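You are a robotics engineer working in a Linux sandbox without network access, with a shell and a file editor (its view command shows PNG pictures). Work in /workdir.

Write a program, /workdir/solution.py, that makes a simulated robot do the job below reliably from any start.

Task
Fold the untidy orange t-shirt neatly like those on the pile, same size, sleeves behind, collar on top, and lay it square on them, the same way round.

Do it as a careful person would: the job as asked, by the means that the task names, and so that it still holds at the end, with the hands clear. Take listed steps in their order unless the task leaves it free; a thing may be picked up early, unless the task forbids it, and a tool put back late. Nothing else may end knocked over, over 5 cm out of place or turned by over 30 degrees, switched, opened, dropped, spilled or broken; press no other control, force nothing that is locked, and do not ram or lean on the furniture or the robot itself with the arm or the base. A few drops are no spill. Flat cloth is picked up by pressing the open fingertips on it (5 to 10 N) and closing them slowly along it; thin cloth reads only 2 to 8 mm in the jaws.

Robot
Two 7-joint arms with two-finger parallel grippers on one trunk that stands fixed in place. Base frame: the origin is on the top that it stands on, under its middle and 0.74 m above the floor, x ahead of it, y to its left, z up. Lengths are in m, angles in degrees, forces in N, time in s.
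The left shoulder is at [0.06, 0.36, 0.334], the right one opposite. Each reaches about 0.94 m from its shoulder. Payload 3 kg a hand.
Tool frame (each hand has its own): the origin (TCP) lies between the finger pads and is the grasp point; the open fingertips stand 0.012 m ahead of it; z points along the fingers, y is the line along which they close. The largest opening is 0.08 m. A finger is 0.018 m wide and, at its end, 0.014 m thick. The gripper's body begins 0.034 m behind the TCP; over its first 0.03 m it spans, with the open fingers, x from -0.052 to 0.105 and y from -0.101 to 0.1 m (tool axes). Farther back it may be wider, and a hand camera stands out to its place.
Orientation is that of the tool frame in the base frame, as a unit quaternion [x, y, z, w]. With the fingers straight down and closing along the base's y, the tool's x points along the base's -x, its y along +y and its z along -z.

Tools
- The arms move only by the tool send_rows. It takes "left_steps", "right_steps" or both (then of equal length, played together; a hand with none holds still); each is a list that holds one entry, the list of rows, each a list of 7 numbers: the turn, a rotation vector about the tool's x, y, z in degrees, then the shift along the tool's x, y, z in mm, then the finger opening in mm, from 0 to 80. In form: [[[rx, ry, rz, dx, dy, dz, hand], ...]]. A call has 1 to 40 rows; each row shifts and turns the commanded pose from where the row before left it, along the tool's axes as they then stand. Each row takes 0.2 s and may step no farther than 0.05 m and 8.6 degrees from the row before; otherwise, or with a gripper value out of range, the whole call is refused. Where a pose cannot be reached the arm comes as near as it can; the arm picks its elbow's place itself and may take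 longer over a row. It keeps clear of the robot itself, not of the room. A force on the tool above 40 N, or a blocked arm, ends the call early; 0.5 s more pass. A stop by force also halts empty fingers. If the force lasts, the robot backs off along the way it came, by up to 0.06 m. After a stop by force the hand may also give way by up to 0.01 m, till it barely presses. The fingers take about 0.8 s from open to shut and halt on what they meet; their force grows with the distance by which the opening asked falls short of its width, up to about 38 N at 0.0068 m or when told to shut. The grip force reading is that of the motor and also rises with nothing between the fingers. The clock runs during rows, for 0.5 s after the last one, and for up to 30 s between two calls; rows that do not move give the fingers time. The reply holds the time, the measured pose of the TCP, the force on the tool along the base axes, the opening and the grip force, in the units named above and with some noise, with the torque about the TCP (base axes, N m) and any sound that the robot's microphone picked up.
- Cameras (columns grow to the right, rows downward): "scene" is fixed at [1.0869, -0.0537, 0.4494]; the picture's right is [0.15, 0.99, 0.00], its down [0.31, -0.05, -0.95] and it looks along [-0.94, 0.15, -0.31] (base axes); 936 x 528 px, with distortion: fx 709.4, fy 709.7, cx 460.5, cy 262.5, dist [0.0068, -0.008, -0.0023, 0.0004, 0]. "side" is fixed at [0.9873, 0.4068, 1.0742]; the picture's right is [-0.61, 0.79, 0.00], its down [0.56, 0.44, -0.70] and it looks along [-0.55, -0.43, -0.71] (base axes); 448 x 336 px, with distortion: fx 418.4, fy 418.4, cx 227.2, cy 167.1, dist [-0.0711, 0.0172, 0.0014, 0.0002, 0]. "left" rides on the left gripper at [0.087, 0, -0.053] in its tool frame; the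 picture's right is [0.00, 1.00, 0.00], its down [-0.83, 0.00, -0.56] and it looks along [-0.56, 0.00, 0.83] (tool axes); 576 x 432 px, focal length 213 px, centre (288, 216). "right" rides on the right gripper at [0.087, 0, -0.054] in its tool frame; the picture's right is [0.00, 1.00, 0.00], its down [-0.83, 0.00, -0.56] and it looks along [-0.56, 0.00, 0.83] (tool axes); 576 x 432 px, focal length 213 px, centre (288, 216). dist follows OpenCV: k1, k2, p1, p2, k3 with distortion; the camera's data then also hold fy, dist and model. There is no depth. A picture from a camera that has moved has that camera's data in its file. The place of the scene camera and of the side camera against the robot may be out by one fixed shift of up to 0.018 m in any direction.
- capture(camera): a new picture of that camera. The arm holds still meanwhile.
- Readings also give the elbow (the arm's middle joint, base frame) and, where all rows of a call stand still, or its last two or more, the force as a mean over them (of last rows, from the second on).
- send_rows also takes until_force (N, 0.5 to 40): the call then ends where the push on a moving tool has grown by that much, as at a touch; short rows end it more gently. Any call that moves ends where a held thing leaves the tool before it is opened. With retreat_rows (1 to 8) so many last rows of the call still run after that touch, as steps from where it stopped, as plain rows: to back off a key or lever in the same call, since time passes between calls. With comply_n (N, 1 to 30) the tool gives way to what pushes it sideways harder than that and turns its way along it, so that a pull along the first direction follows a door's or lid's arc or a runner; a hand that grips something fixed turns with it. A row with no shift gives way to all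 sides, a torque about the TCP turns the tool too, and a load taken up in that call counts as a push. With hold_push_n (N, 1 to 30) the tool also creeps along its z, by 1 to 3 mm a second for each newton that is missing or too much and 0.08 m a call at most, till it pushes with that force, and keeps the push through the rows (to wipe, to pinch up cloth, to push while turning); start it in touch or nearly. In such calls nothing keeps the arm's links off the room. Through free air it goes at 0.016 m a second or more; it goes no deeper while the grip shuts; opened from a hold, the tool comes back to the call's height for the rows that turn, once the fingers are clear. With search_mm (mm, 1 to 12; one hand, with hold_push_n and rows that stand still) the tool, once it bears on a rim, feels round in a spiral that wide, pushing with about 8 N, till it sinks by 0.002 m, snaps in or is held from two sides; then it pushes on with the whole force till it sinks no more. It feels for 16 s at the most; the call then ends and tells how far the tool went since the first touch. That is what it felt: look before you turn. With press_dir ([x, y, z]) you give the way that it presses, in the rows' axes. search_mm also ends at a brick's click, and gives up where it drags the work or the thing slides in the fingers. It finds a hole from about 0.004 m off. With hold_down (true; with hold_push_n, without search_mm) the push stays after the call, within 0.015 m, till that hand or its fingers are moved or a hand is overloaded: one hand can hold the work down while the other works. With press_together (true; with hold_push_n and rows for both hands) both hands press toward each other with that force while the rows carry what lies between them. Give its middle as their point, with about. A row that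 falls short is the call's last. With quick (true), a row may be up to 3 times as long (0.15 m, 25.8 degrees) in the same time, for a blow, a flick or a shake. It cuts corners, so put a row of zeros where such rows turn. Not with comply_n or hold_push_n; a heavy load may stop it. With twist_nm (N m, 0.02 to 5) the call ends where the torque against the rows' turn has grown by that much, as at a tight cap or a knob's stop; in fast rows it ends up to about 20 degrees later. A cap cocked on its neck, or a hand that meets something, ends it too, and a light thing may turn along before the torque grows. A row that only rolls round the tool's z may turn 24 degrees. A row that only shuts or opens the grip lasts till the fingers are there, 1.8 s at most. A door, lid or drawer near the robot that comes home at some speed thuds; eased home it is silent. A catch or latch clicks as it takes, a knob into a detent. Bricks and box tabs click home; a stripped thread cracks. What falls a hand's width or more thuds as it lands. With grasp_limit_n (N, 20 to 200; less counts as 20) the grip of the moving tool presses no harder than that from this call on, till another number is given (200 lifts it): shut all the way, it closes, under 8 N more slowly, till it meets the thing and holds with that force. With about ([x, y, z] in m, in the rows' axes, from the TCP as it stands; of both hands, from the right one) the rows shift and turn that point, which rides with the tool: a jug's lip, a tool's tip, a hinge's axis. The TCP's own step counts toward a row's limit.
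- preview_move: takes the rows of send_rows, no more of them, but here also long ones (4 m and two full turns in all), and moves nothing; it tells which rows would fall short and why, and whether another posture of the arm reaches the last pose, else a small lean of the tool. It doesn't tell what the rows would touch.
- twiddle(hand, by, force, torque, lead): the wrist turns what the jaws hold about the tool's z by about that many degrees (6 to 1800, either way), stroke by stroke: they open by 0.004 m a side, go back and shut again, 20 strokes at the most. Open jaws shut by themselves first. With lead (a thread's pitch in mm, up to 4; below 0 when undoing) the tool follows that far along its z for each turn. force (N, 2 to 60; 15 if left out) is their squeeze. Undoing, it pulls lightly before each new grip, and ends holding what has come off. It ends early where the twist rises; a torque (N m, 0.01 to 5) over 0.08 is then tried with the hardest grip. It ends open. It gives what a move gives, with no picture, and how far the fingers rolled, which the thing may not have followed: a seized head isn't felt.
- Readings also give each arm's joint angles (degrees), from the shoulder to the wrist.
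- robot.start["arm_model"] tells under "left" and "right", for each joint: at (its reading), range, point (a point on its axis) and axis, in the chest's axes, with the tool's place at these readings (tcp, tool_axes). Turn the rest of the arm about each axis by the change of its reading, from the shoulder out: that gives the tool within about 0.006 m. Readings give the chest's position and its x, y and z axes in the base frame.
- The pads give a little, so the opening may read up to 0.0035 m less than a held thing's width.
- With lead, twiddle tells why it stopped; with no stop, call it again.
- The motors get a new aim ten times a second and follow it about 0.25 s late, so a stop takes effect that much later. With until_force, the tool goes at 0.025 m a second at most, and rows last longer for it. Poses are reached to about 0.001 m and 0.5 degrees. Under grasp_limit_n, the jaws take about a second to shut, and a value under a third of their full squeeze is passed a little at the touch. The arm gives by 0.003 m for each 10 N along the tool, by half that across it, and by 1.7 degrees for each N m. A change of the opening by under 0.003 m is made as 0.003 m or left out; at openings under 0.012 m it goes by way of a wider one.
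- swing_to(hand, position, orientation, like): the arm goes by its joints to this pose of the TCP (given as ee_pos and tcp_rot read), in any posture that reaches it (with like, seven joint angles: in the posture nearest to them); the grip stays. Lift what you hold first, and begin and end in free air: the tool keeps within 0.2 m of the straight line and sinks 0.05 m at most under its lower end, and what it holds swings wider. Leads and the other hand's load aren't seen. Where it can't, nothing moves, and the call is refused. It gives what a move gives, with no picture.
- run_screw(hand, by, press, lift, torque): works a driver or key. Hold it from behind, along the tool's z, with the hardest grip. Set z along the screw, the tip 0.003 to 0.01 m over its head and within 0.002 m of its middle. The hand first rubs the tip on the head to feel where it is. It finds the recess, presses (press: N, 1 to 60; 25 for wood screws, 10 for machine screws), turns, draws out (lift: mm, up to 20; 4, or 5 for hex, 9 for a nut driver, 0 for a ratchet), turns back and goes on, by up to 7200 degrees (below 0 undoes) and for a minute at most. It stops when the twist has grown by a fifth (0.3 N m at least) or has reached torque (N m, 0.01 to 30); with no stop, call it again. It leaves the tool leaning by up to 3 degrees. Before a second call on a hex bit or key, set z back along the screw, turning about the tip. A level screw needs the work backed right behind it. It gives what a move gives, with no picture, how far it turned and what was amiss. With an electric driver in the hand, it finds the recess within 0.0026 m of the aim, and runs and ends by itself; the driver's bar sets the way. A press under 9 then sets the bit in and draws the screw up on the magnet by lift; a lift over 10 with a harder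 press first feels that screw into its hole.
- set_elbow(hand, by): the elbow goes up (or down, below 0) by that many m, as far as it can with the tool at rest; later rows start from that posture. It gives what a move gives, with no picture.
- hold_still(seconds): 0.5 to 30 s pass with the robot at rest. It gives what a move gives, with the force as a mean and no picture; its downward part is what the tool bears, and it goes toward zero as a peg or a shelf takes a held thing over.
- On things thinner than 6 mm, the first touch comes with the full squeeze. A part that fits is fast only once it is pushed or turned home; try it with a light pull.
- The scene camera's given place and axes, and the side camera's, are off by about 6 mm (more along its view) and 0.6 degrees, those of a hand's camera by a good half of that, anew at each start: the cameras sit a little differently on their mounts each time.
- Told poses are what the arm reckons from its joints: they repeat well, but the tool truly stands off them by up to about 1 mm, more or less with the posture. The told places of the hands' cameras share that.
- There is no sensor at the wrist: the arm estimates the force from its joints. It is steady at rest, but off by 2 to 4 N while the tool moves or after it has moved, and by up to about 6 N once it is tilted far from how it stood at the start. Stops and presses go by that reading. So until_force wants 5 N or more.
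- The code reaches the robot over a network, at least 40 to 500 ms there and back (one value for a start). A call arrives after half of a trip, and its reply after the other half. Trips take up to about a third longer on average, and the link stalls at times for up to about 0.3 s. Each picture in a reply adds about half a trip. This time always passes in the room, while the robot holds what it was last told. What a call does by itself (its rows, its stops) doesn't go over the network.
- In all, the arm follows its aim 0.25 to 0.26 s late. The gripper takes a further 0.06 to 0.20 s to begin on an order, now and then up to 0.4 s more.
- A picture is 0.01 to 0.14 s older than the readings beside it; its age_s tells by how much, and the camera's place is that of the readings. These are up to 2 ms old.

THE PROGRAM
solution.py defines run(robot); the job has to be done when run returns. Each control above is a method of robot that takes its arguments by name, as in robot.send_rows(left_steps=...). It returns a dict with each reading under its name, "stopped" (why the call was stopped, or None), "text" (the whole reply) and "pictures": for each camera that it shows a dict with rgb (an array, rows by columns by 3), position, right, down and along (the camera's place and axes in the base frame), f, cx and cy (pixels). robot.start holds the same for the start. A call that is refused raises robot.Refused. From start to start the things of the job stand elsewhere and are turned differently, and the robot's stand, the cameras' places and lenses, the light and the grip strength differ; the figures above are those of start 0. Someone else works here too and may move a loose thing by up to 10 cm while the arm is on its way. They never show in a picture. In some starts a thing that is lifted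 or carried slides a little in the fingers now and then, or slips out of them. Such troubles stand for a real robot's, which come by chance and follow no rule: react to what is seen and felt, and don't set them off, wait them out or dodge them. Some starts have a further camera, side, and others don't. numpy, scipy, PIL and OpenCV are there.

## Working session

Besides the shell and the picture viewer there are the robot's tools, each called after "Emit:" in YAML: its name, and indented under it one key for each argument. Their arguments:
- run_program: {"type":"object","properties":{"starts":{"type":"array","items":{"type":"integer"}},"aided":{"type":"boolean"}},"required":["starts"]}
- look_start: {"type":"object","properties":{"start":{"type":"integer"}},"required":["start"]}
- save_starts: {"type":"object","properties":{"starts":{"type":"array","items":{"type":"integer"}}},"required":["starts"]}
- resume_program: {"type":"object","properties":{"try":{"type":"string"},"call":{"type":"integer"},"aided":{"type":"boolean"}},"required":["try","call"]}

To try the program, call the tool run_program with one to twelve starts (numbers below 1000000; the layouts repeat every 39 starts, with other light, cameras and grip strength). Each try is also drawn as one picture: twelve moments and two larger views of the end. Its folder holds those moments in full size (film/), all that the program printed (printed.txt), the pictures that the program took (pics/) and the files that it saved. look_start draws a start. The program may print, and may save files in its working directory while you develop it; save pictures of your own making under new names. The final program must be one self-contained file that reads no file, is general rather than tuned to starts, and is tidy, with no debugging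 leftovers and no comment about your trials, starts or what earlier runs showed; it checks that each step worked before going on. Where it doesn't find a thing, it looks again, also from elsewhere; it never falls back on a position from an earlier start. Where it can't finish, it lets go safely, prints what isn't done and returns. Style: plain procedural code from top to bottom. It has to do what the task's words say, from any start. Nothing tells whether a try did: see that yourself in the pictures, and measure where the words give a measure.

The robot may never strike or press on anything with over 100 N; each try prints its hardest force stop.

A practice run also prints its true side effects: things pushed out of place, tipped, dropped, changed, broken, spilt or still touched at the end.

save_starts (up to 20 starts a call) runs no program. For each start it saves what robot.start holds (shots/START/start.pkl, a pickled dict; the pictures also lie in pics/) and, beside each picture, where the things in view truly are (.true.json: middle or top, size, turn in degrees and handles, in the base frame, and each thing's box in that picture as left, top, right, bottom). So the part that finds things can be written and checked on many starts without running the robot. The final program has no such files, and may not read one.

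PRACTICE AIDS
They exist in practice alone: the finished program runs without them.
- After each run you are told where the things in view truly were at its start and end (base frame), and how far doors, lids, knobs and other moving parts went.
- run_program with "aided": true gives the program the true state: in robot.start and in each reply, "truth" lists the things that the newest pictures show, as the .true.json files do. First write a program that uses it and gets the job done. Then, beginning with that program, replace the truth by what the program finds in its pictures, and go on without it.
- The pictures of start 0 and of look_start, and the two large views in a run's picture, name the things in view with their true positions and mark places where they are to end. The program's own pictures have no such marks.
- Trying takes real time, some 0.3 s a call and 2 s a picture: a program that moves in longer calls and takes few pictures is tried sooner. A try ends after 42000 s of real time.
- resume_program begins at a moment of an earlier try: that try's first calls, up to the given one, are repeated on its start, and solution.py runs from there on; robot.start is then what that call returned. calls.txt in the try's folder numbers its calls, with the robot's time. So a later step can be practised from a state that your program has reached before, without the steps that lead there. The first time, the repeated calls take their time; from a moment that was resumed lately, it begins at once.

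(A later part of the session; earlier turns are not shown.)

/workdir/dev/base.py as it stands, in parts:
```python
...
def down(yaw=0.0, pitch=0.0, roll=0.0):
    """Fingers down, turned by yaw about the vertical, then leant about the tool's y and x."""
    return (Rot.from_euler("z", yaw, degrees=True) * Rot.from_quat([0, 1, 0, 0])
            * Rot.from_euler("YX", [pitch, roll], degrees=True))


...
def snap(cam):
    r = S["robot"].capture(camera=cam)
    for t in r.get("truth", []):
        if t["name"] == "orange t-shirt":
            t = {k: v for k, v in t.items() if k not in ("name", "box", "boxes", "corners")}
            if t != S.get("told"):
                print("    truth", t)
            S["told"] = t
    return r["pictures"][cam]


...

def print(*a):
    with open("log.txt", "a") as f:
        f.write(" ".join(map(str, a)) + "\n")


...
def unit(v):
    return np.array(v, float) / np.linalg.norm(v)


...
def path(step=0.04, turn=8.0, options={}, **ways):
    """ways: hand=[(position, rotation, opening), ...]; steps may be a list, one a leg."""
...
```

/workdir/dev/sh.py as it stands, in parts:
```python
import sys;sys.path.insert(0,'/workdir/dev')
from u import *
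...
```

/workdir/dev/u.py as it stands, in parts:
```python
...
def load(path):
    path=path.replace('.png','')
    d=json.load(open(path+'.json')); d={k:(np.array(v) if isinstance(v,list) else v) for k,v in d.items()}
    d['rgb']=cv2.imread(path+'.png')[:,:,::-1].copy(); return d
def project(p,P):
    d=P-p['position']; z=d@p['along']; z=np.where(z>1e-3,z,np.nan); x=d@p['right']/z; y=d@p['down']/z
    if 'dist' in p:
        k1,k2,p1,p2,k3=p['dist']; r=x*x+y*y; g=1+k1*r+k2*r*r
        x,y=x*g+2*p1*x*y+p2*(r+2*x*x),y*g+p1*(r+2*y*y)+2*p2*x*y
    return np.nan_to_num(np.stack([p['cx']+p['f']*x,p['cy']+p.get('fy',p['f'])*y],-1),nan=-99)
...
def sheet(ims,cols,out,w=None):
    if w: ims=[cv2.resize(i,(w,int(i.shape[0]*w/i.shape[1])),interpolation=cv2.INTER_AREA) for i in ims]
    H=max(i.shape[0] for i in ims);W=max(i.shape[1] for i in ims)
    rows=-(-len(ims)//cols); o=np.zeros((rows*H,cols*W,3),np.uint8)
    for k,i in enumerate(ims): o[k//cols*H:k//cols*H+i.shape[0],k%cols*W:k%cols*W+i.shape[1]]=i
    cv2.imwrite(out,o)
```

View /workdir/v/a.png

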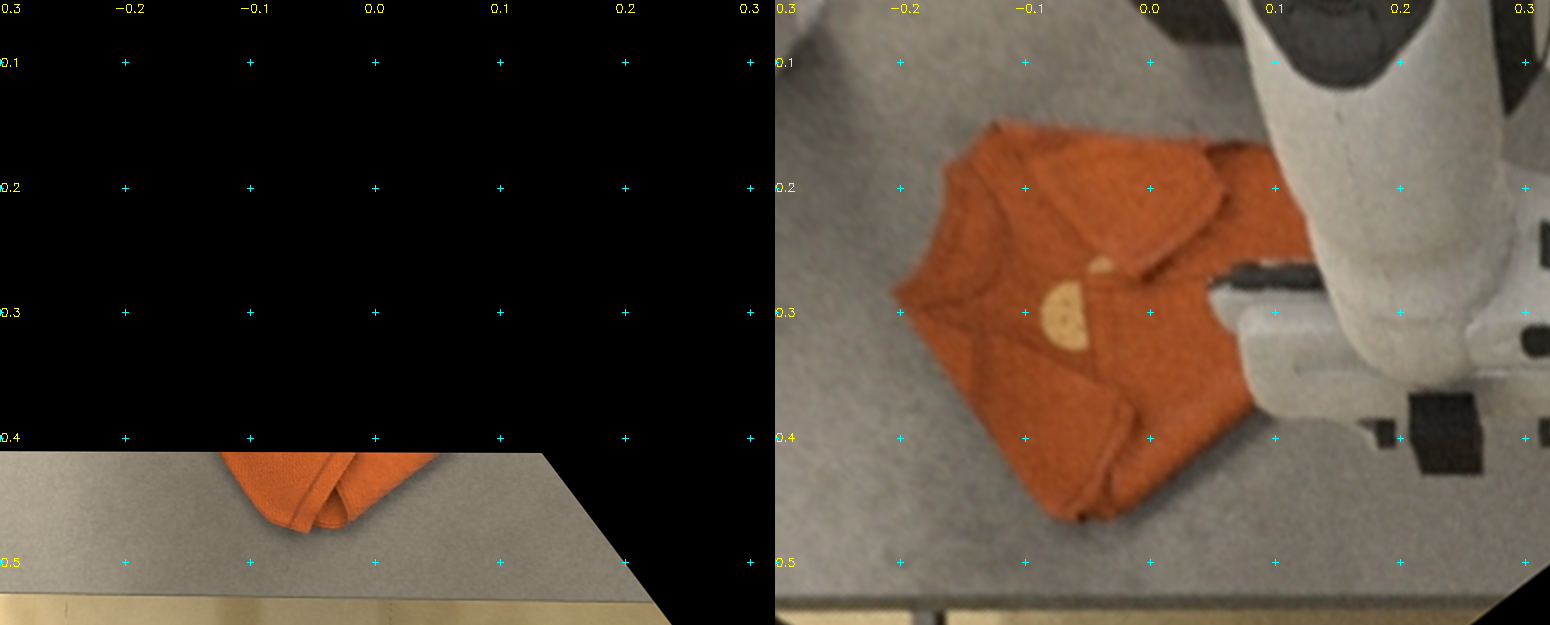

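```bash
cd /workdir; python3 - <<'E'
import sys;sys.path.insert(0,'/workdir/dev')
from u import *
import re
ims=[]
for k in [0,1,4,11,12,17,22,28,34]:
    L=open(f'runs/007_start{k}/log.txt').read().split('\n')
    for i,l in enumerate(L):
        if l.startswith('hang'): print(k,L[0][:8],re.search(r"own_corners.*",L[i+3]).group(0)[:170])
    tr=[l for l in L if 'truth' in l]
    print('     ',re.search(r"own_corners.*",tr[3] if len(tr)>3 else tr[-1]).group(0)[:170])
    fs=sorted(glob.glob(f'/workdir/keep/007_start{k}/pics/*_scene.png'))
    for f in fs[2:3]:
        p=load(f); c=project(p,np.array([0.35,0,0.0])).astype(int)
        im=p['rgb'][:,:,::-1]; x0=int(np.clip(c[0]-330,0,im.shape[1]-660)); y0=int(np.clip(c[1]-200,0,im.shape[0]-400)); im=cv2.resize(im[y0:y0+400,x0:x0+660],(500,303))
        cv2.putText(im,str(k),(5,25),0,0.8,(0,255,0),2); ims.append(im)
sheet(ims,3,'/workdir/v/a.png')
for k in range(39):
    for f in glob.glob(f'shots/{k}/pics/*.true.json'):
        t=json.load(open(f)); t=t if isinstance(t,list) else t.get('things',t)
        s=[a for a in t if a['name'].startswith('folded')]
        if s: print(k,max(s,key=lambda a:a['centre'][2])['centre'][:2],end=' ');break
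E
```

```text
0 0 (0, (0 own_corners': [[0.59, -0.16, 0.507], [0.599, 0.154, 0.519], [0.559, 0.178, 0.184], [0.612, -0.15, 0.167]], 'lies_open': 0.12, 'neck': [0.592, 0.011, 0.112]}
      own_corners': [[0.123, -0.164, 0.006], [0.114, 0.149, 0.01], [0.469, 0.187, 0.004], [0.462, -0.154, 0.024]], 'lies_open': 0.9, 'neck': [0.534, 0.005, 0.002]}
1 1 (1, (0 own_corners': [[0.69, -0.159, 0.385], [0.699, 0.157, 0.399], [0.638, 0.148, 0.057], [0.71, -0.171, 0.047]], 'lies_open': 0.12, 'neck': [0.691, 0.008, -0.012]}
      own_corners': [[0.119, -0.163, 0.003], [0.107, 0.151, 0.007], [0.448, 0.173, 0.026], [0.462, -0.179, 0.023]], 'lies_open': 0.93, 'neck': [0.536, 0.004, 0.001]}
4 4 (2, (4 own_corners': [[0.75, -0.159, 0.267], [0.759, 0.158, 0.282], [0.758, 0.19, -0.067], [0.772, -0.175, -0.074]], 'lies_open': 0.16, 'neck': [0.731, -0.003, -0.135]}
      own_corners': [[0.121, -0.161, 0.004], [0.121, 0.152, 0.015], [0.481, 0.171, 0.004], [0.467, -0.157, 0.023]], 'lies_open': 0.9, 'neck': [0.541, -0.003, 0.0]}
11 11 (4, ( own_corners': [[0.559, -0.16, 0.488], [0.569, 0.156, 0.506], [0.53, 0.158, 0.162], [0.601, -0.167, 0.149]], 'lies_open': 0.14, 'neck': [0.557, 0.006, 0.09]}
      own_corners': [[0.119, -0.163, 0.003], [0.102, 0.147, 0.012], [0.451, 0.198, 0.002], [0.463, -0.174, 0.024]], 'lies_open': 0.93, 'neck': [0.531, 0.011, 0.002]}
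12 12 (5, ( own_corners': [[0.49, -0.161, 0.347], [0.499, 0.156, 0.36], [0.434, 0.145, 0.017], [0.527, -0.158, 0.005]], 'lies_open': 0.2, 'neck': [0.433, 0.008, 0.002]}
      own_corners': [[0.123, -0.163, 0.006], [0.113, 0.155, 0.006], [0.487, 0.141, 0.001], [0.463, -0.164, 0.023]], 'lies_open': 0.93, 'neck': [0.54, -0.007, 0.001]}
17 17 (3, ( own_corners': [[0.561, -0.159, 0.486], [0.57, 0.156, 0.493], [0.571, 0.146, 0.152], [0.655, -0.167, 0.158]], 'lies_open': 0.2, 'neck': [0.647, 0.007, 0.096]}
      own_corners': [[0.119, -0.162, 0.003], [0.108, 0.152, 0.01], [0.386, 0.119, 0.001], [0.471, -0.167, 0.019]], 'lies_open': 0.89, 'neck': [0.534, 0.012, 0.002]}
22 22 (4, ( own_corners': [[0.56, -0.161, 0.487], [0.568, 0.154, 0.504], [0.528, 0.123, 0.157], [0.618, -0.173, 0.151]], 'lies_open': 0.16, 'neck': [0.613, 0.004, 0.091]}
      own_corners': [[0.119, -0.161, 0.003], [0.12, 0.154, 0.005], [0.445, 0.236, 0.009], [0.476, -0.174, 0.014]], 'lies_open': 0.96, 'neck': [0.538, 0.004, 0.001]}
28 28 (5, ( own_corners': [[0.489, -0.162, 0.348], [0.499, 0.158, 0.365], [0.449, 0.129, 0.01], [0.525, -0.157, 0.006]], 'lies_open': 0.2, 'neck': [0.43, -0.001, 0.002]}
      own_corners': [[0.119, -0.163, 0.005], [0.11, 0.151, 0.013], [0.472, 0.166, 0.001], [0.462, -0.155, 0.025]], 'lies_open': 0.92, 'neck': [0.538, 0.004, 0.001]}
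34 34 (6, ( own_corners': [[0.51, -0.159, 0.435], [0.52, 0.158, 0.451], [0.483, 0.143, 0.104], [0.564, -0.174, 0.098]], 'lies_open': 0.13, 'neck': [0.541, 0.004, 0.037]}
      own_corners': [[0.114, -0.159, 0.003], [0.111, 0.149, 0.011], [0.374, 0.138, 0.001], [0.383, -0.191, 0.001]], 'lies_open': 0.83, 'neck': [0.515, 0.012, 0.002]}
0 [0.323, 0.432] 1 [0.323, 0.432] 2 [0.323, 0.432] 3 [0.323, 0.432] 4 [0.323, 0.432] 5 [0.323, 0.382] 6 [0.323, 0.432] 7 [0.323, 0.432] 8 [0.323, 0.432] 9 [0.323, 0.432] 10 [0.323, 0.432] 11 [0.323, 0.432] 12 [0.323, 0.432] 13 [0.323, 0.432] 14 [0.323, 0.432] 15 [0.323, 0.432] 16 [0.273, 0.482] 17 [0.323, 0.432] 18 [0.323, 0.332] 19 [0.323, 0.432] 20 [0.323, 0.432] 21 [0.273, 0.482] 22 [0.323, 0.382] 23 [0.323, 0.432] 24 [0.323, 0.432] 25 [0.323, 0.382] 26 [0.323, 0.432] 27 [0.323, 0.432] 29 [0.323, 0.432] 30 [0.323, 0.432] 31 [0.323, 0.432] 32 [0.323, 0.432] 33 [0.323, 0.432] 34 [0.323, 0.432] 35 [0.323, 0.432] 36 [0.323, 0.432] 37 [0.323, 0.432] 38 [0.323, 0.432] 
```

View /workdir/v/a.png

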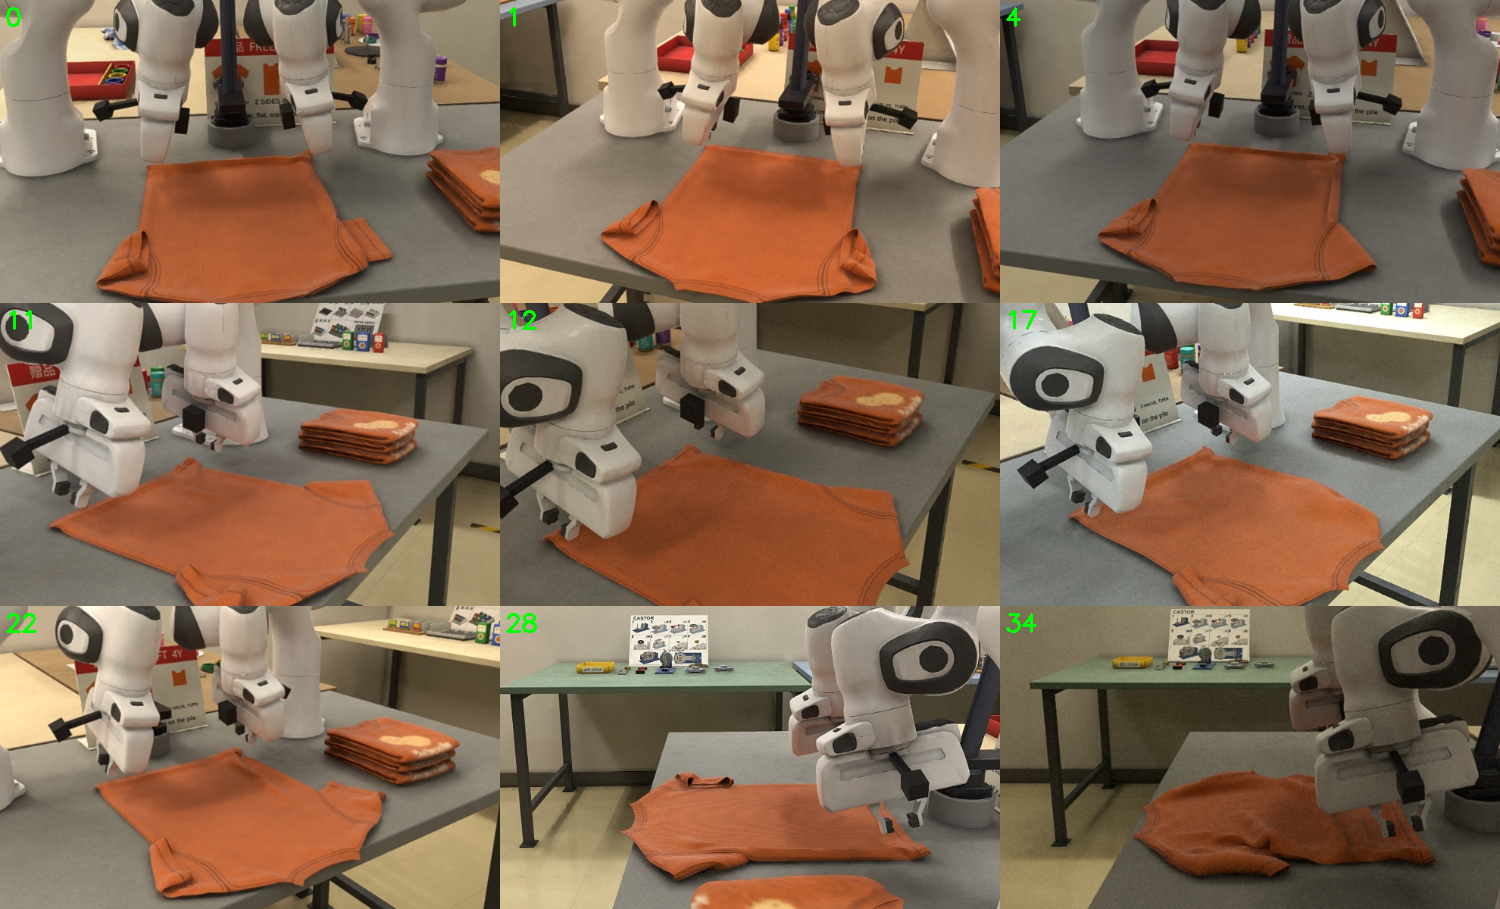

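```bash
cd /workdir; cat dev/fake.py; cat > dev/k.py <<'E'
import sys;sys.path.insert(0,'/workdir/dev')
from u import *
exec(open('/workdir/dev/base.py').read().replace('def print','def xprint'))
def room(h,p,R):
    v=np.array([0.06,0.36 if h=='left' else -0.36,0.334])-p; z=R.apply([0,0,1]); a=v@z
    return np.hypot(np.sqrt(v@v-a*a)-0.088,a+0.207)
def shirt(k):
    for f in glob.glob(f'/workdir/shots/{k}/pics/*.true.json'):
        t=json.load(open(f)); t=t if isinstance(t,list) else t.get('things',t)
        s=[a for a in t if a['name']=='orange t-shirt']
        if s: return s[0]
if __name__=='__main__':
  for k in range(39):
    c=np.array(shirt(k)['own_corners'])[:,:2]
    u = unit(c[1] - c[0]); n = np.array([u[1], -u[0]]); a = np.degrees(np.arctan2(n[1], n[0]))
    g1 = c[0] + 0.015 * u + 0.015 * n; g2 = c[1] - 0.014 * u + 0.005 * n
    t2=next((t for t in range(0,70) if room('left',np.array([*g2,0.015]),down(a-90,t))>0.228),99)
    t1=next((t for t in range(0,70) if room('right',np.array([*g1,0.015]),down(a+90,t))>0.228),99)
    print(k,round(a),g1.round(3),g2.round(3),'r2',np.linalg.norm(g2-[.06,.36]).round(3),'tilt',t1,t2,'wrist gap',round(np.linalg.norm(g2-g1)-0.207*(np.sin(np.radians(t1))+np.sin(np.radians(t2))),3))
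E
python3 dev/k.py
```

```text
# dry run: checks row limits and python errors only
import pickle,sys,numpy as np,json,os
from scipy.spatial.transform import Rotation as Rot
class Robot:
    class Refused(Exception): pass
    def __init__(s,k):
        s.start=pickle.load(open(f'/workdir/shots/{k}/start.pkl','rb')); s.st=dict(s.start); s.st['pictures']={}
        s.start['truth']=json.load(open(f'/workdir/shots/{k}/pics/000_scene.true.json'))['things']; s.t=0
    def send_rows(s,left_steps=None,right_steps=None,**o):
        n=0
        for h,st in (('left',left_steps),('right',right_steps)):
            if st is None: continue
            p=np.array(s.st[h+'_ee_pos']); r=Rot.from_quat(s.st[h+'_tcp_rot']); assert 1<=len(st[0])<=40; assert n in (0,len(st[0])); n=len(st[0])
            for row in st[0]:
                assert np.linalg.norm(row[:3])<=8.6,row; assert np.linalg.norm(row[3:6])<=50,row
                p=p+r.apply(np.array(row[3:6])/1000); r=r*Rot.from_rotvec(row[:3],degrees=True)
            s.st[h+'_ee_pos']=p.round(4).tolist(); s.st[h+'_tcp_rot']=r.as_quat().tolist(); s.st[h+'_width']=max(row[6]/1000,0.003)
        s.t+=0.2*n+0.7; s.st['clock']=s.t
        return dict(s.st)
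    def capture(s,camera):
        r=dict(s.st); r['pictures']=s.start['pictures']
        r['truth']=[dict(name='orange t-shirt',centre=[.3,0,0],own_corners=[[.12,-.16,0],[.12,.16,0],[.445,.235,0],[.445,-.235,0]],neck=[.54,0,0],lies_open=1)]
        return r
os.chdir('/tmp'); open('log.txt','w').close()
g={}; exec(open('/workdir/solution.py').read(),g)
L=[0.437,0.23]
def outline(pic,z,near):
    l=L.pop(0); x0=0.557-l; t=np.linspace(0,1,100)
    return np.vstack([np.c_[x0+l*t,t*0+.09],np.c_[x0+l*t,t*0-.09],np.c_[t*0+x0,.18*t-.09],np.c_[t*0+x0+l,.18*t-.09]])
real=g['outline']; g['outline']=outline
r=Robot(int(sys.argv[1])); g['run'](r); print('ok',r.t)
print(real(r.start['pictures']['left'],0.005,[0.3,0]).shape if 0 else '')
0 6 [ 0.292 -0.045] [0.25  0.245] r2 0.222 tilt 0 26 wrist gap 0.202
1 11 [ 0.305 -0.053] [0.239 0.232] r2 0.22 tilt 0 25 wrist gap 0.206
2 -9 [ 0.207 -0.051] [0.243 0.24 ] r2 0.218 tilt 0 32 wrist gap 0.183
3 9 [ 0.241 -0.044] [0.183 0.243] r2 0.17 tilt 0 36 wrist gap 0.171
4 11 [ 0.312 -0.081] [0.245 0.204] r2 0.242 tilt 0 17 wrist gap 0.233
5 10 [ 0.224 -0.071] [0.162 0.215] r2 0.177 tilt 0 33 wrist gap 0.18
6 9 [ 0.231 -0.079] [0.173 0.208] r2 0.19 tilt 0 30 wrist gap 0.189
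7 -6 [ 0.227 -0.041] [0.247 0.252] r2 0.216 tilt 0 33 wrist gap 0.18
8 1 [ 0.206 -0.051] [0.188 0.241] r2 0.175 tilt 0 37 wrist gap 0.168
9 25 [ 0.248 -0.073] [0.114 0.187] r2 0.181 tilt 0 30 wrist gap 0.19
10 6 [ 0.318 -0.066] [0.278 0.225] r2 0.257 tilt 0 14 wrist gap 0.243
11 0 [ 0.295 -0.063] [0.285 0.23 ] r2 0.26 tilt 0 15 wrist gap 0.24
12 7 [ 0.281 -0.072] [0.238 0.218] r2 0.228 tilt 0 23 wrist gap 0.212
13 -17 [ 0.195 -0.052] [0.269 0.231] r2 0.245 tilt 0 27 wrist gap 0.199
14 -2 [ 0.295 -0.062] [0.295 0.231] r2 0.269 tilt 0 12 wrist gap 0.249
15 17 [ 0.277 -0.084] [0.183 0.193] r2 0.207 tilt 0 25 wrist gap 0.205
16 -5 [0.219 0.013] [0.236 0.306] r2 0.184 tilt 0 47 wrist gap 0.142
17 14 [ 0.246 -0.075] [0.163 0.207] r2 0.185 tilt 0 30 wrist gap 0.19
18 19 [ 0.301 -0.159] [0.196 0.114] r2 0.281 tilt 0 3 wrist gap 0.282
19 -12 [ 0.242 -0.029] [0.293 0.259] r2 0.254 tilt 0 26 wrist gap 0.202
20 -3 [ 0.212 -0.042] [0.218 0.251] r2 0.192 tilt 0 37 wrist gap 0.168
21 28 [ 0.228 -0.018] [0.084 0.237] r2 0.125 tilt 0 44 wrist gap 0.149
22 21 [ 0.274 -0.115] [0.158 0.155] r2 0.227 tilt 0 18 wrist gap 0.229
23 -16 [ 0.249 -0.074] [0.32 0.21] r2 0.3 tilt 0 0 wrist gap 0.293
24 19 [ 0.28  -0.048] [0.175 0.225] r2 0.177 tilt 0 32 wrist gap 0.183
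25 6 [ 0.213 -0.101] [0.173 0.19 ] r2 0.205 tilt 0 26 wrist gap 0.202
26 -9 [ 0.266 -0.033] [0.301 0.257] r2 0.262 tilt 0 20 wrist gap 0.222
27 17 [ 0.262 -0.036] [0.166 0.24 ] r2 0.16 tilt 0 37 wrist gap 0.168
28 -4 [ 0.231 -0.12 ] [0.239 0.173] r2 0.259 tilt 0 13 wrist gap 0.246
29 10 [ 0.225 -0.061] [0.165 0.226] r2 0.17 tilt 0 35 wrist gap 0.174
30 6 [ 0.314 -0.017] [0.272 0.273] r2 0.229 tilt 0 27 wrist gap 0.199
31 -5 [ 0.235 -0.039] [0.252 0.254] r2 0.219 tilt 0 32 wrist gap 0.184
32 15 [ 0.258 -0.049] [0.173 0.232] r2 0.171 tilt 0 34 wrist gap 0.177
33 6 [ 0.294 -0.007] [0.254 0.284] r2 0.209 tilt 0 34 wrist gap 0.177
34 4 [ 0.267 -0.089] [0.234 0.201] r2 0.235 tilt 0 20 wrist gap 0.221
35 16 [ 0.215 -0.044] [0.124 0.234] r2 0.141 tilt 0 40 wrist gap 0.16
36 20 [ 0.284 -0.075] [0.174 0.198] r2 0.198 tilt 0 26 wrist gap 0.203
37 10 [ 0.302 -0.023] [0.239 0.264] r2 0.203 tilt 0 32 wrist gap 0.184
38 -6 [ 0.195 -0.029] [0.215 0.264] r2 0.182 tilt 0 41 wrist gap 0.157
```

```bash
cd /workdir
cat > dev/core.py <<'E'
import numpy as np
import cv2
from scipy.spatial import cKDTree
from scipy.spatial.transform import Rotation as Rot

SIDE = {"left": 1, "right": -1}
ROOM = 0.229
state = {}


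class Trouble(Exception):
    """A step did not go as planned."""


def unit(v):
    return np.array(v, float) / np.linalg.norm(v)


def heading(v):
    return np.degrees(np.arctan2(v[1], v[0]))


def down(yaw=0.0, pitch=0.0, dx=0.0, dy=0.0):
    """Fingers down at this yaw, pitched about the closing line, the wrist leant toward +x and +y."""
    return (Rot.from_rotvec([-dy, dx, 0], degrees=True) * Rot.from_euler("z", yaw, degrees=True)
            * Rot.from_quat([0, 1, 0, 0]) * Rot.from_euler("y", pitch, degrees=True))


def shoulder(hand):
    return np.array([0.06, 0.36 * SIDE[hand], 0.334])


def room(hand, p, r):
    """Distance from shoulder to wrist; the elbow is fully bent at 0.213 m."""
    v = shoulder(hand) - p
    along = v @ r.apply([0, 0, 1])
    return np.hypot(np.sqrt(v @ v - along ** 2) - 0.088, along + 0.207)


def eased(hand, p, r):
    """The orientation, leant away from the shoulder as far as the elbow needs."""
    away = unit((p - shoulder(hand))[:2])
    for lean in np.arange(0, 50, 0.5):
        s = Rot.from_rotvec([-lean * away[1], lean * away[0], 0], degrees=True) * r
        if room(hand, p, s) >= ROOM - 0.008:
            break
    return s


def tip_drop(r, opening):
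    """How far the lowest corner of the fingertips stands under the TCP."""
    y = opening / 2000 + 0.014
    return -r.apply([[a, b, 0.012] for a in (-0.009, 0.009) for b in (-y, y)])[:, 2].min()


def measured(hand):
    return np.array(state["reply"][hand + "_ee_pos"], float), Rot.from_quat(state["reply"][hand + "_tcp_rot"])


def begin(robot):
    state.update(robot=robot, reply=robot.start)
    state["aim"] = {h: (*measured(h), round(1000 * robot.start[h + "_width"])) for h in SIDE}


def between(at, goals, step, turn):
    """Evenly spaced poses, for all hands together, from at up to goals."""
    turns = {h: (at[h][1].inv() * g[1]).as_rotvec() for h, g in goals.items()}
    n = max(max(np.linalg.norm(g[0] - at[h][0]) / step, np.degrees(np.linalg.norm(turns[h])) / turn)
            for h, g in goals.items())
    n = max(1, int(np.ceil(n - 1e-6)))
    return [{h: (at[h][0] + k / n * (g[0] - at[h][0]), at[h][1] * Rot.from_rotvec(k / n * turns[h]), g[2])
             for h, g in goals.items()} for k in range(1, n + 1)]


def go(step=0.048, options=None, **ways):
    """Moves the hands through waypoints (place, orientation, opening); None keeps a value."""
    at = {h: state["aim"][h] for h in ways}
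    poses = [at]
    for k in range(len(next(iter(ways.values())))):
        goals = {}
        for h, way in ways.items():
            p, r, w = [old if new is None else new for old, new in zip(at[h], way[k])]
            goals[h] = np.array(p, float), r, w
        for row in between(at, goals, step[k] if isinstance(step, list) else step, 8.0):
            poses += between(poses[-1], {h: (p, eased(h, p, r), w) for h, (p, r, w) in row.items()}, 0.0495, 8.5)
        at = goals
    for first in range(0, len(poses) - 1, 40):
        part = poses[first:first + 41]
        steps = {h + "_steps": [[[*map(float, (a[h][1].inv() * b[h][1]).as_rotvec(degrees=True)),
                                  *map(float, 1000 * a[h][1].inv().apply(b[h][0] - a[h][0])), float(b[h][2])]
                                 for a, b in zip(part, part[1:])]] for h in ways}
        reply = state["reply"] = state["robot"].send_rows(**steps, **(options or {}))
        state["aim"].update(part[-1])
        if reply["stopped"] or "out of reach" in reply["text"]:
            state["aim"].update({h: (*measured(h), part[-1][h][2]) for h in ways})
            raise Trouble(reply["stopped"] or "a pose is out of reach")
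E
cat > dev/dbg.py <<'E'


import time, traceback
T0 = time.time()
IDS = {(1.087, -0.054, 0.449): 0, (1.07, 0.198, 0.515): 1, (0.454, -0.746, 0.447): 2, (1.061, 0.203, 0.492): 3, (1.099, 0.13, 0.483): 4, (0.654, 0.608, 0.406): 5, (1.128, 0.169, 0.398): 6, (0.334, -0.695, 0.411): 7, (0.995, 0.177, 0.41): 8, (0.375, -0.685, 0.467): 9, (1.108, 0.113, 0.344): 10, (0.765, -0.584, 0.347): 11, (0.685, -0.498, 0.451): 12, (0.404, 0.777, 0.455): 13, (0.683, -0.506, 0.436): 14, (1.164, 0.057, 0.323): 15, (1.055, 0.408, 0.391): 16, (0.832, -0.551, 0.449): 17, (1.005, -0.449, 0.383): 18, (1.146, -0.076, 0.365): 19, (1.068, 0.459, 0.301): 20, (0.727, -0.429, 0.399): 21, (0.996, -0.461, 0.423): 22, (0.394, -0.738, 0.517): 23, (0.974, 0.38, 0.291): 24, (1.065, -0.272, 0.496): 25, (0.98, -0.327, 0.295): 26, (1.1, 0.16, 0.457): 27, (0.412, 0.815, 0.37): 28, (1.062, 0.256, 0.314): 29, (0.967, 0.367, 0.464): 30, (0.776, -0.586, 0.299): 31, (1.181, -0.037, 0.323): 32, (0.839, -0.503, 0.525): 33, (0.32, 0.783, 0.357): 34, (0.333, -0.725, 0.37): 35, (1.155, 0.112, 0.332): 36, (0.526, -0.688, 0.357): 37, (1.073, 0.416, 0.304): 38, (1.05, 0.252, 0.424): 39}


def log(*a):
    with open("log.txt", "a") as f:
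        f.write(" ".join(str(np.round(x, 4).tolist()) if isinstance(x, (np.ndarray, float)) else str(x) for x in a) + "\n")


def show(tag="", hands=("left", "right")):
    r = state["reply"]
    log("#", tag, "t=%.1f real=%.0f" % (r["clock"], time.time() - T0), r["stopped"] or "")
    for h in hands:
        log("   ", h[0], r[h + "_ee_pos"], "e", np.round(1000 * (measured(h)[0] - state["aim"][h][0]), 1), "F", r[h + "_ft_force"], "w", r[h + "_width"], r[h + "_grip_force"], [round(a) for a in r[h + "_joint angles"]])
    extra = [l for l in r["text"].split("\n") if not l.startswith(("clock", "left_", "right_", "chest", "left joints", "right joints", "stops so"))]
    if extra:
        log("    text:", extra)


def snap(cam, tag=""):
    r = state["robot"].capture(camera=cam)
    state["shots"] = state.get("shots", 0) + 1
    p = r["pictures"][cam]
    name = "s%02d_%s_%s" % (state["shots"], tag, cam)
    cv2.imwrite(name + ".png", p["rgb"][:, :, ::-1])
    import json
    json.dump({k: np.asarray(v).tolist() for k, v in p.items() if k != "rgb"} | {"truth": r.get("truth")}, open(name + ".json", "w"))
    for t in r.get("truth", []):
        if t["name"] == "orange t-shirt":
            t = {k: v for k, v in t.items() if k not in ("name", "box", "boxes", "corners")}
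            if t != state.get("told"):
                log("    truth", t)
            state["told"] = t
    state["truth"] = r.get("truth")
    return p


def start_id(robot):
    p = robot.start["pictures"].get("scene") or robot.capture(camera="scene")["pictures"]["scene"]
    return IDS.get(tuple(np.round(p["position"], 3).tolist()))


def truth(name="orange t-shirt"):
    return max((t for t in state["truth"] if t["name"] == name), key=lambda t: t["centre"][2])
E
cat > dev/p3.py <<'E'


AIR = 0.028
HALF = np.array([[0, 0], [0, 0.16], [0.255, 0.158], [0.238, 0.193], [0.325, 0.243], [0.395, 0.13], [0.437, 0.055], [0.424, 0.03], [0.42, 0]])


def outline(pic, z, near):
    res = 0.001
    X, Y = np.meshgrid(np.arange(0.0, 0.66, res), np.arange(-0.45, 0.65, res), indexing="ij")
    d = np.stack([X, Y, X * 0 + z], -1) - pic["position"]
    depth = np.maximum(d @ pic["along"], 1e-3)
    u = (pic["cx"] - 0.5 + pic["f"] * (d @ pic["right"]) / depth).astype(np.float32)
    v = (pic["cy"] - 0.5 + pic["f"] * (d @ pic["down"]) / depth).astype(np.float32)
    im = cv2.GaussianBlur(cv2.remap(pic["rgb"], u, v, cv2.INTER_LINEAR), (0, 0), 1.2).astype(float) + 2
    m = ((im[..., 1] < 0.66 * im[..., 0]) & (im[..., 2] < 0.55 * im[..., 0])).astype(np.uint8)
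    cs = [c[:, 0, ::-1] * res + [0.0, -0.45] for c in cv2.findContours(m, cv2.RETR_EXTERNAL, cv2.CHAIN_APPROX_NONE)[0] if cv2.contourArea(c) > 10000]
    return min(cs, key=lambda c: np.linalg.norm(c.mean(0) - near))


def dense(poly):
    return np.vstack([np.linspace(a, b, int(np.linalg.norm(b - a) / 0.004) + 1, endpoint=False) for a, b in zip(poly, poly[1:])])


def fit(c, model, o, e):
    tree = cKDTree(c)
    for reach in [0.04] * 15 + [0.015] * 25 + [0.006] * 25:
        p = o + model[:, :1] * e + model[:, 1:] * [-e[1], e[0]]
        d, i = tree.query(p)
        w = 1 / (1 + (d / reach) ** 2) ** 2
        mm, mc = w @ model / w.sum(), w @ c[i] / w.sum()
        H = ((model - mm) * w[:, None]).T @ (c[i] - mc)
        e = unit([H[0, 0] + H[1, 1], H[0, 1] - H[1, 0]])
        o = mc - mm[0] * e - mm[1] * np.array([-e[1], e[0]])
    return o, e, np.mean(d < 0.006)


def oblong(c):
    best = None
    for a in np.radians(np.arange(-25, 25, 0.25)):
        e, b = np.array([np.cos(a), np.sin(a)]), np.array([-np.sin(a), np.cos(a)])
        s, t = c @ e, c @ b
        mid = (s > s.min() + 0.03) & (s < s.max() - 0.05)
        lo, hi = t[mid & (t < t.mean() - 0.03)], t[mid & (t > t.mean() + 0.03)]
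        cost = np.abs(lo - np.median(lo)).mean() + np.abs(hi - np.median(hi)).mean()
        if best is None or cost < best[0]:
            tm = (np.median(lo) + np.median(hi)) / 2
            s0 = np.median(s[(s < s.min() + 0.03) & (np.abs(t - tm) < 0.07)])
            best = cost, e, b, s0 * e + tm * b, np.median(hi) - np.median(lo), s.max() - s0
    return best[1:]


def pinch(tag, over=0.07, **grips):
    """grips: hand=(xy, rotation, opening, height of the lowest tip, shift of the way in, rotation on the way in)."""
    ways = {}
    for h, (p, r, w, z, *more) in grips.items():
        z += tip_drop(r, w) + AIR
        shift, high = more or (np.zeros(2), r)
        ways[h] = [([*(p + shift), z + over], high, w), ([*p, z + 0.022], r, w), ([*p, z + 0.005], r, w), ([*p, z], r, w)]
    go(step=[0.048, 0.03, 0.009, 0.0025], **ways)
    show(tag + " down", grips)
    if not AIR:
        for h in grips: snap(h, tag + "down")
    go(**{h: [(None, None, 0)] for h in grips})
    show(tag + " shut", grips)
    if not AIR:
        for h in grips: snap(h, tag + "shut")


def look(tag, h="right", at=(0.47, 0.0), z=0.33):
    o = "right" if h == "left" else "left"
    sg = SIDE[h]
    go(**{h: [([0.42, sg * 0.2, 0.25], down(sg * -30, 20), 80), ([*at, z], down(0, 34), 80)],
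          o: [([0.42, -sg * 0.24, 0.25], down(sg * 30, 20), 80), ([0.47, -sg * 0.42, 0.33], down(0, 34), 80)]})
    show(tag)
    return snap(h, tag)


def job(robot):
    k = start_id(robot)
    V = VARIANTS.get(k, VARIANTS[0])
    log(k, V)
    go(right=[([0.47, 0, 0.33], down(0, 34), 80)], left=[([0.47, 0.42, 0.33], down(0, 34), 80)])
    snap("left", "first")
    pile = np.array(truth("folded orange t-shirt")["centre"][:2])
    snap("right", "first")
    c = np.array(truth()["own_corners"])[:, :2]
    u = unit(c[1] - c[0]); n = np.array([u[1], -u[0]])
    g1 = c[0] + 0.015 * u + 0.014 * n
    g2 = c[1] - 0.014 * u + 0.005 * n
    a = heading(n)
    yaw = a - 90 + np.clip(heading(g2 - shoulder("left")[:2]) - (a - 90), 0, 20)
    tilt = next(t for t in range(70) if room("left", np.array([*g2, 0.016]), down(yaw, t)) >= ROOM)
    log("yaw", float(yaw - a + 90), "tilt", tilt)
    go(right=[([0.42, -0.15, 0.22], down(a + 60), 34)], left=[([0.40, 0.25, 0.22], down(yaw * 0.7, tilt * 0.5), 40)])
    pinch("hem", right=(g1, down(a + 90), 34, 0.002), left=(g2, down(yaw, tilt), 40, 0.0018))
    d = np.linalg.norm(g2 - g1) / 2
    yc = min(0, pile[1] - 0.39)
    way = [(0.37, 0.28, 0, 0, .035), (0.40, 0.50, 0, 0, .03), (0.58, 0.50, 0, 0, .03), (0.59, 0.11, 0, 0, .048), (0.51, 0.06, 0, 0, .035),
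           (0.27, 0.04 + AIR, 5, 0, .035), (0.16, 0.03 + AIR, 18, 10, .03), (0.145, 0.024 + AIR, 20, 11, .01)]
    legs = lambda way, sg: [([x, yc + sg * d, z], down(-90 * sg, 0, fx, -sg * fy - (yc * 270 if fy else 0)), 0) for x, z, fx, fy, st in way]
    go(step=[0.02] + [w[4] for w in way], right=[([*(g1 + 0.02 * n), 0.06], None, 0)] + legs(way, -1), left=[([*(g2 + 0.02 * n), 0.06], None, 0)] + legs(way, 1))
    show("laid")
    go(step=0.02, **{h: [(None, None, 30), (state["aim"][h][0] + [-0.005, 0, 0.03], Rot.from_rotvec([0, 8, 0], degrees=True) * state["aim"][h][1], None),
                         (state["aim"][h][0] + [0.05, 0, 0.07], None, None)] for h in SIDE})
    show("off")
    whole = dense(HALF); whole = np.vstack([whole, whole * [1, -1]])
    body = whole[(np.abs(whole[:, 1]) < 0.14) | (whole[:, 0] < 0.22)]
    o, e = np.array([0.117, yc]), np.array([1.0, 0])
    b = np.array([0, 1.0])
    at = lambda s, t: o + s * e + t * b
    if V["look"]:
        pic = look("laid")
        if not AIR:
            o, e, good = fit(outline(pic, 0.003, [0.33, 0]), body, o, e); b = np.array([-e[1], e[0]])
            log("frame", o, heading(e), good)
            if good < 0.6: return
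    a = heading(e)
    w, z = V["wipe"]
    z += AIR
    go(step=[0.048, 0.03, 0.01, 0.02, 0.03], **{h: [([*at(0.32, sg * 0.105), 0.09], down(a - sg * 90), w), ([*at(0.32, sg * 0.105), 0.03 + AIR], None, w), ([*at(0.32, sg * 0.105), 0.012 + z], None, w),
                                            ([*at(0.275, sg * 0.25), 0.015 + z], down(a - sg * 90, 25), w), ([*at(0.275, sg * 0.25), 0.11], None, w)] for h, sg in SIDE.items()})
    show("wiped")
    pic = look("wiped")
    f = V["fold"]
    model = body
    for sg, near, far in ((-1, "right", "left"), (1, "left", "right")):
        tip = np.array([0.325, 0.243])
        if not AIR:
            c = outline(pic, 0.003, [0.33, 0])
            o, e, good = fit(c, model, o, e); b = np.array([-e[1], e[0]]); a = heading(e)
            q = np.c_[(c - o) @ e, sg * (c - o) @ b]
            tip = q[np.argmax(q @ [0.1, 1])]
            log("frame", o, a, good, "tip", tip)
            if good < 0.6: return
        model = model[sg * model[:, 1] < 0.08]
        inset, w, z, arc, roll = V["side"]
        cuff = tip + [-0.004, -inset - 0.003]
        hem = np.array([V["hem_s"], 0.16 - inset])
        turn = {near: (a, -V["fwd"]), far: (a + sg * 179, 0)}
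        go(**{near: [([*at(0.36, sg * 0.26), 0.2], down(*turn[near]), w)], far: [([*at(0.2, -sg * 0.08), 0.2], down(a + sg * 110), w)]})
        pinch("side%d" % sg, **{near: (at(cuff[0], sg * cuff[1]), down(*turn[near]), w, z), far: (at(hem[0], sg * hem[1]), down(*turn[far]), w, z)})
        ways = {}
        for h, p in ((near, cuff), (far, hem)):
            edge = p[1] + inset - f
            start, end = p[1], f - edge + 0.018
            ways[h] = []
            for q in np.linspace(0, np.pi, 13)[1:]:
                m = (1 - np.cos(q)) / 2
                ways[h].append(([*at(p[0], sg * (start + m * (end - start))), AIR + 0.014 + 0.018 * m + arc * (edge - 0.018) * np.sin(q)], down(*turn[h], 0, sg * roll * m), 0))
        go(**ways)
        show("over")
        if not AIR: snap(near, "over"); snap(far, "over")
        go(step=0.015, **{h: [(None, None, 26), (state["aim"][h][0] + [*(-sg * 0.015 * b), 0.015], None, None), (state["aim"][h][0] + [*(-sg * 0.015 * b), 0.06], None, None)] for h in SIDE})
        go(**{near: [([*at(0.36, sg * 0.15), 0.2], down(*turn[near]), 80)], far: [([*at(0.22, -sg * 0.12), 0.2], down(a + sg * 110), 80)]})
        pic = look("folded%d" % sg)
    wide, long = 0.186, 0.437
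    if not AIR:
        snap("scene", "strip")
        e, b, o, wide, long = oblong(outline(pic, 0.006, [0.33, 0])); a = heading(e)
        log("strip", o, a, wide, long)
        if not 0.15 < wide < 0.23: return
    ins, w, z, side, out = V["halve"]
    side = wide / 2 - side
    pinch("halve", over=0.06, **{h: (at(ins, sg * side), down(a - sg * 90, -out), w, z, 0.06 * e, down(a - sg * 90, -out, 12)) for h, sg in SIDE.items()})
    ways = {h: [] for h in SIDE}
    for h, sg in SIDE.items():
        for q in np.linspace(0, np.pi, 18)[1:]:
            m = (1 - np.cos(q)) / 2
            ways[h].append(([*at(ins + m * (long - 0.05 - ins), sg * side), AIR + 0.017 + 0.025 * m + 0.14 * np.sin(q)], down(a - sg * 90, -out, 14 * np.sin(q) - 15 * m), 0))
    go(**{h: v[:8] for h, v in ways.items()})
    show("up")
    if not AIR: snap("scene", "up")
    go(**{h: v[8:] for h, v in ways.items()})
    show("over")
    if not AIR: snap("left", "over"); snap("scene", "over")
    go(step=0.015, **{h: [(None, None, 30), (state["aim"][h][0] + [*(0.02 * e), 0.015], None, None), (state["aim"][h][0] + [*(0.02 * e), 0.06], None, None)] for h in SIDE})
    pic = look("packet", at=(0.52, 0.0), z=0.25)
    if AIR:
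        o = at(0.21, 0)
    else:
        snap("scene", "packet")
        e, b, o, wide, long = oblong(outline(pic, 0.012, [0.43, 0])); a = heading(e)
        log("packet", o, a, wide, long)
    ins, w, z, lean = V["last"]
    go(right=[([0.5, -0.3, 0.25], None, None)], left=[([0.40, 0.15, 0.2], down(a - 70), w)])
    pinch("last", left=(at(ins, 0), down(a - 90, 0, lean), w, z))
    go(step=[0.02, 0.03], left=[([*at(0.03, 0), 0.08], down(a - 90), 0), ([0.42, 0.08, 0.32], down(-90), 0)])
    show("carry", ["left"])
    if not AIR: snap("scene", "carry"); snap("right", "carry")
    px, py = pile
    lean, x0, z0 = V["lay"]
    go(step=[0.035, 0.03], left=[([px + 0.05, py, 0.32], down(-90, 0, 30), 0), ([px + x0, py, 0.31], down(-90, 0, lean), 0)],
       right=[([0.45, -0.1, 0.2], down(90, -20), 80), ([0.42, 0.08, 0.14], down(90, -45), 80)])
    show("above")
    if not AIR: snap("scene", "above"); snap("right", "above")
    go(step=[0.015], left=[([px + x0, py, z0], None, 0)])
    show("touch", ["left"])
    if not AIR: snap("right", "touch")
    go(step=0.02, left=[([px + 0.02, py, 0.18], None, 0)])
    show("half", ["left"])
    if not AIR: snap("right", "half")
    go(step=0.02, left=[([px + 0.10, py, 0.10], down(-90, 0, 50), 0)])
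    show("end", ["left"])
    if not AIR: snap("right", "end")
    go(step=0.015, left=[(None, None, 45), ([px + 0.15, py, 0.115], None, None), ([px + 0.16, py, 0.2], None, None)])
    if not AIR: snap("right", "free")
    go(left=[([px + 0.11, py, 0.27], down(0, 34), 80)])
    show("done"); snap("left", "done"); snap("scene", "done")


def run(robot):
    begin(robot)
    try:
        job(robot)
    except Exception:
        show("FAILED")
        log(traceback.format_exc()[-700:])


BASE = dict(look=True, wipe=(50, 0.006), fold=0.093, side=(0.010, 34, 0.0012, 0.8, 15), hem_s=0.05, fwd=30, halve=(0.014, 40, 0.002, 0.015, 0), last=(0.018, 55, 0.006, 0), lay=(45, -0.10, 0.26))
VARIANTS = {0: BASE, 1: dict(BASE, fwd=20, halve=(0.014, 40, 0.002, 0.022, 0)), 2: dict(BASE, halve=(0.014, 40, 0.002, 0.022, 4)), 13: dict(BASE, halve=(0.014, 40, 0.002, 0.028, 4), hem_s=0.035),
            16: dict(BASE, halve=(0.014, 40, 0.002, 0.015, 4)), 21: dict(BASE, fwd=10), 18: dict(BASE, lay=(55, -0.10, 0.26)), 35: dict(BASE, halve=(0.014, 40, 0.002, 0.028, 0), lay=(45, -0.13, 0.24))}
E
cat > dev/fake.py <<'E'
# dry run: checks row limits and python errors only
import pickle,sys,numpy as np,json,os
from scipy.spatial.transform import Rotation as Rot
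class Robot:
    class Refused(Exception): pass
    def __init__(s,k):
        s.start=pickle.load(open(f'/workdir/shots/{k}/start.pkl','rb')); s.st=dict(s.start); s.st['pictures']={}; s.st['text']=''; s.st['stopped']=None
        s.truth=json.load(open(f'/workdir/shots/{k}/pics/000_scene.true.json'))['things']; s.t=0
    def send_rows(s,left_steps=None,right_steps=None,**o):
        n=0
        for h,st in (('left',left_steps),('right',right_steps)):
            if st is None: continue
            p=np.array(s.st[h+'_ee_pos']); r=Rot.from_quat(s.st[h+'_tcp_rot']); assert 1<=len(st[0])<=40; assert n in (0,len(st[0])); n=len(st[0])
            for row in st[0]:
                assert np.linalg.norm(row[:3])<=8.6,row; assert np.linalg.norm(row[3:6])<=50,row
                p=p+r.apply(np.array(row[3:6])/1000); r=r*Rot.from_rotvec(row[:3],degrees=True)
            s.st[h+'_ee_pos']=p.round(4).tolist(); s.st[h+'_tcp_rot']=r.as_quat().tolist(); s.st[h+'_width']=max(row[6]/1000,0.003)
        s.t+=0.2*n+0.7; s.st['clock']=s.t
        return dict(s.st)
    def capture(s,camera):
        r=dict(s.st); r['pictures']=s.start['pictures']; r['truth']=s.truth
        return r
os.makedirs('/tmp/fk',exist_ok=True); os.chdir('/tmp/fk'); open('log.txt','w').close()
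g={}; exec(open('/workdir/solution.py').read(),g)
r=Robot(int(sys.argv[1])); g['run'](r); print('ok',r.t); print(''.join(open('log.txt').readlines()[-8:]))
E
cat dev/core.py dev/dbg.py dev/p3.py > solution.py; python3 dev/fake.py 0
```

```text
ok 114.80000000000005
    text: ['']
# end t=108.8 real=0 
    l [0.4229, 0.4319, 0.1] e [-0.1, -0.1, 0.0] F [0.0, 0.0, 0.0] w 0.003 0.0 [5, -4, 2, 122, 0, 61, 7]
    text: ['']
# done t=114.8 real=0 
    l [0.4329, 0.4319, 0.27] e [-0.1, -0.1, 0.0] F [0.0, 0.0, 0.0] w 0.08 0.0 [5, -4, 2, 122, 0, 61, 7]
    r [0.4199, 0.0801, 0.14] e [-0.1, 0.1, 0.0] F [0.0, 0.0, 0.0] w 0.08 0.0 [10, -2, 6, 124, 0, 58, 16]
    text: ['']
```

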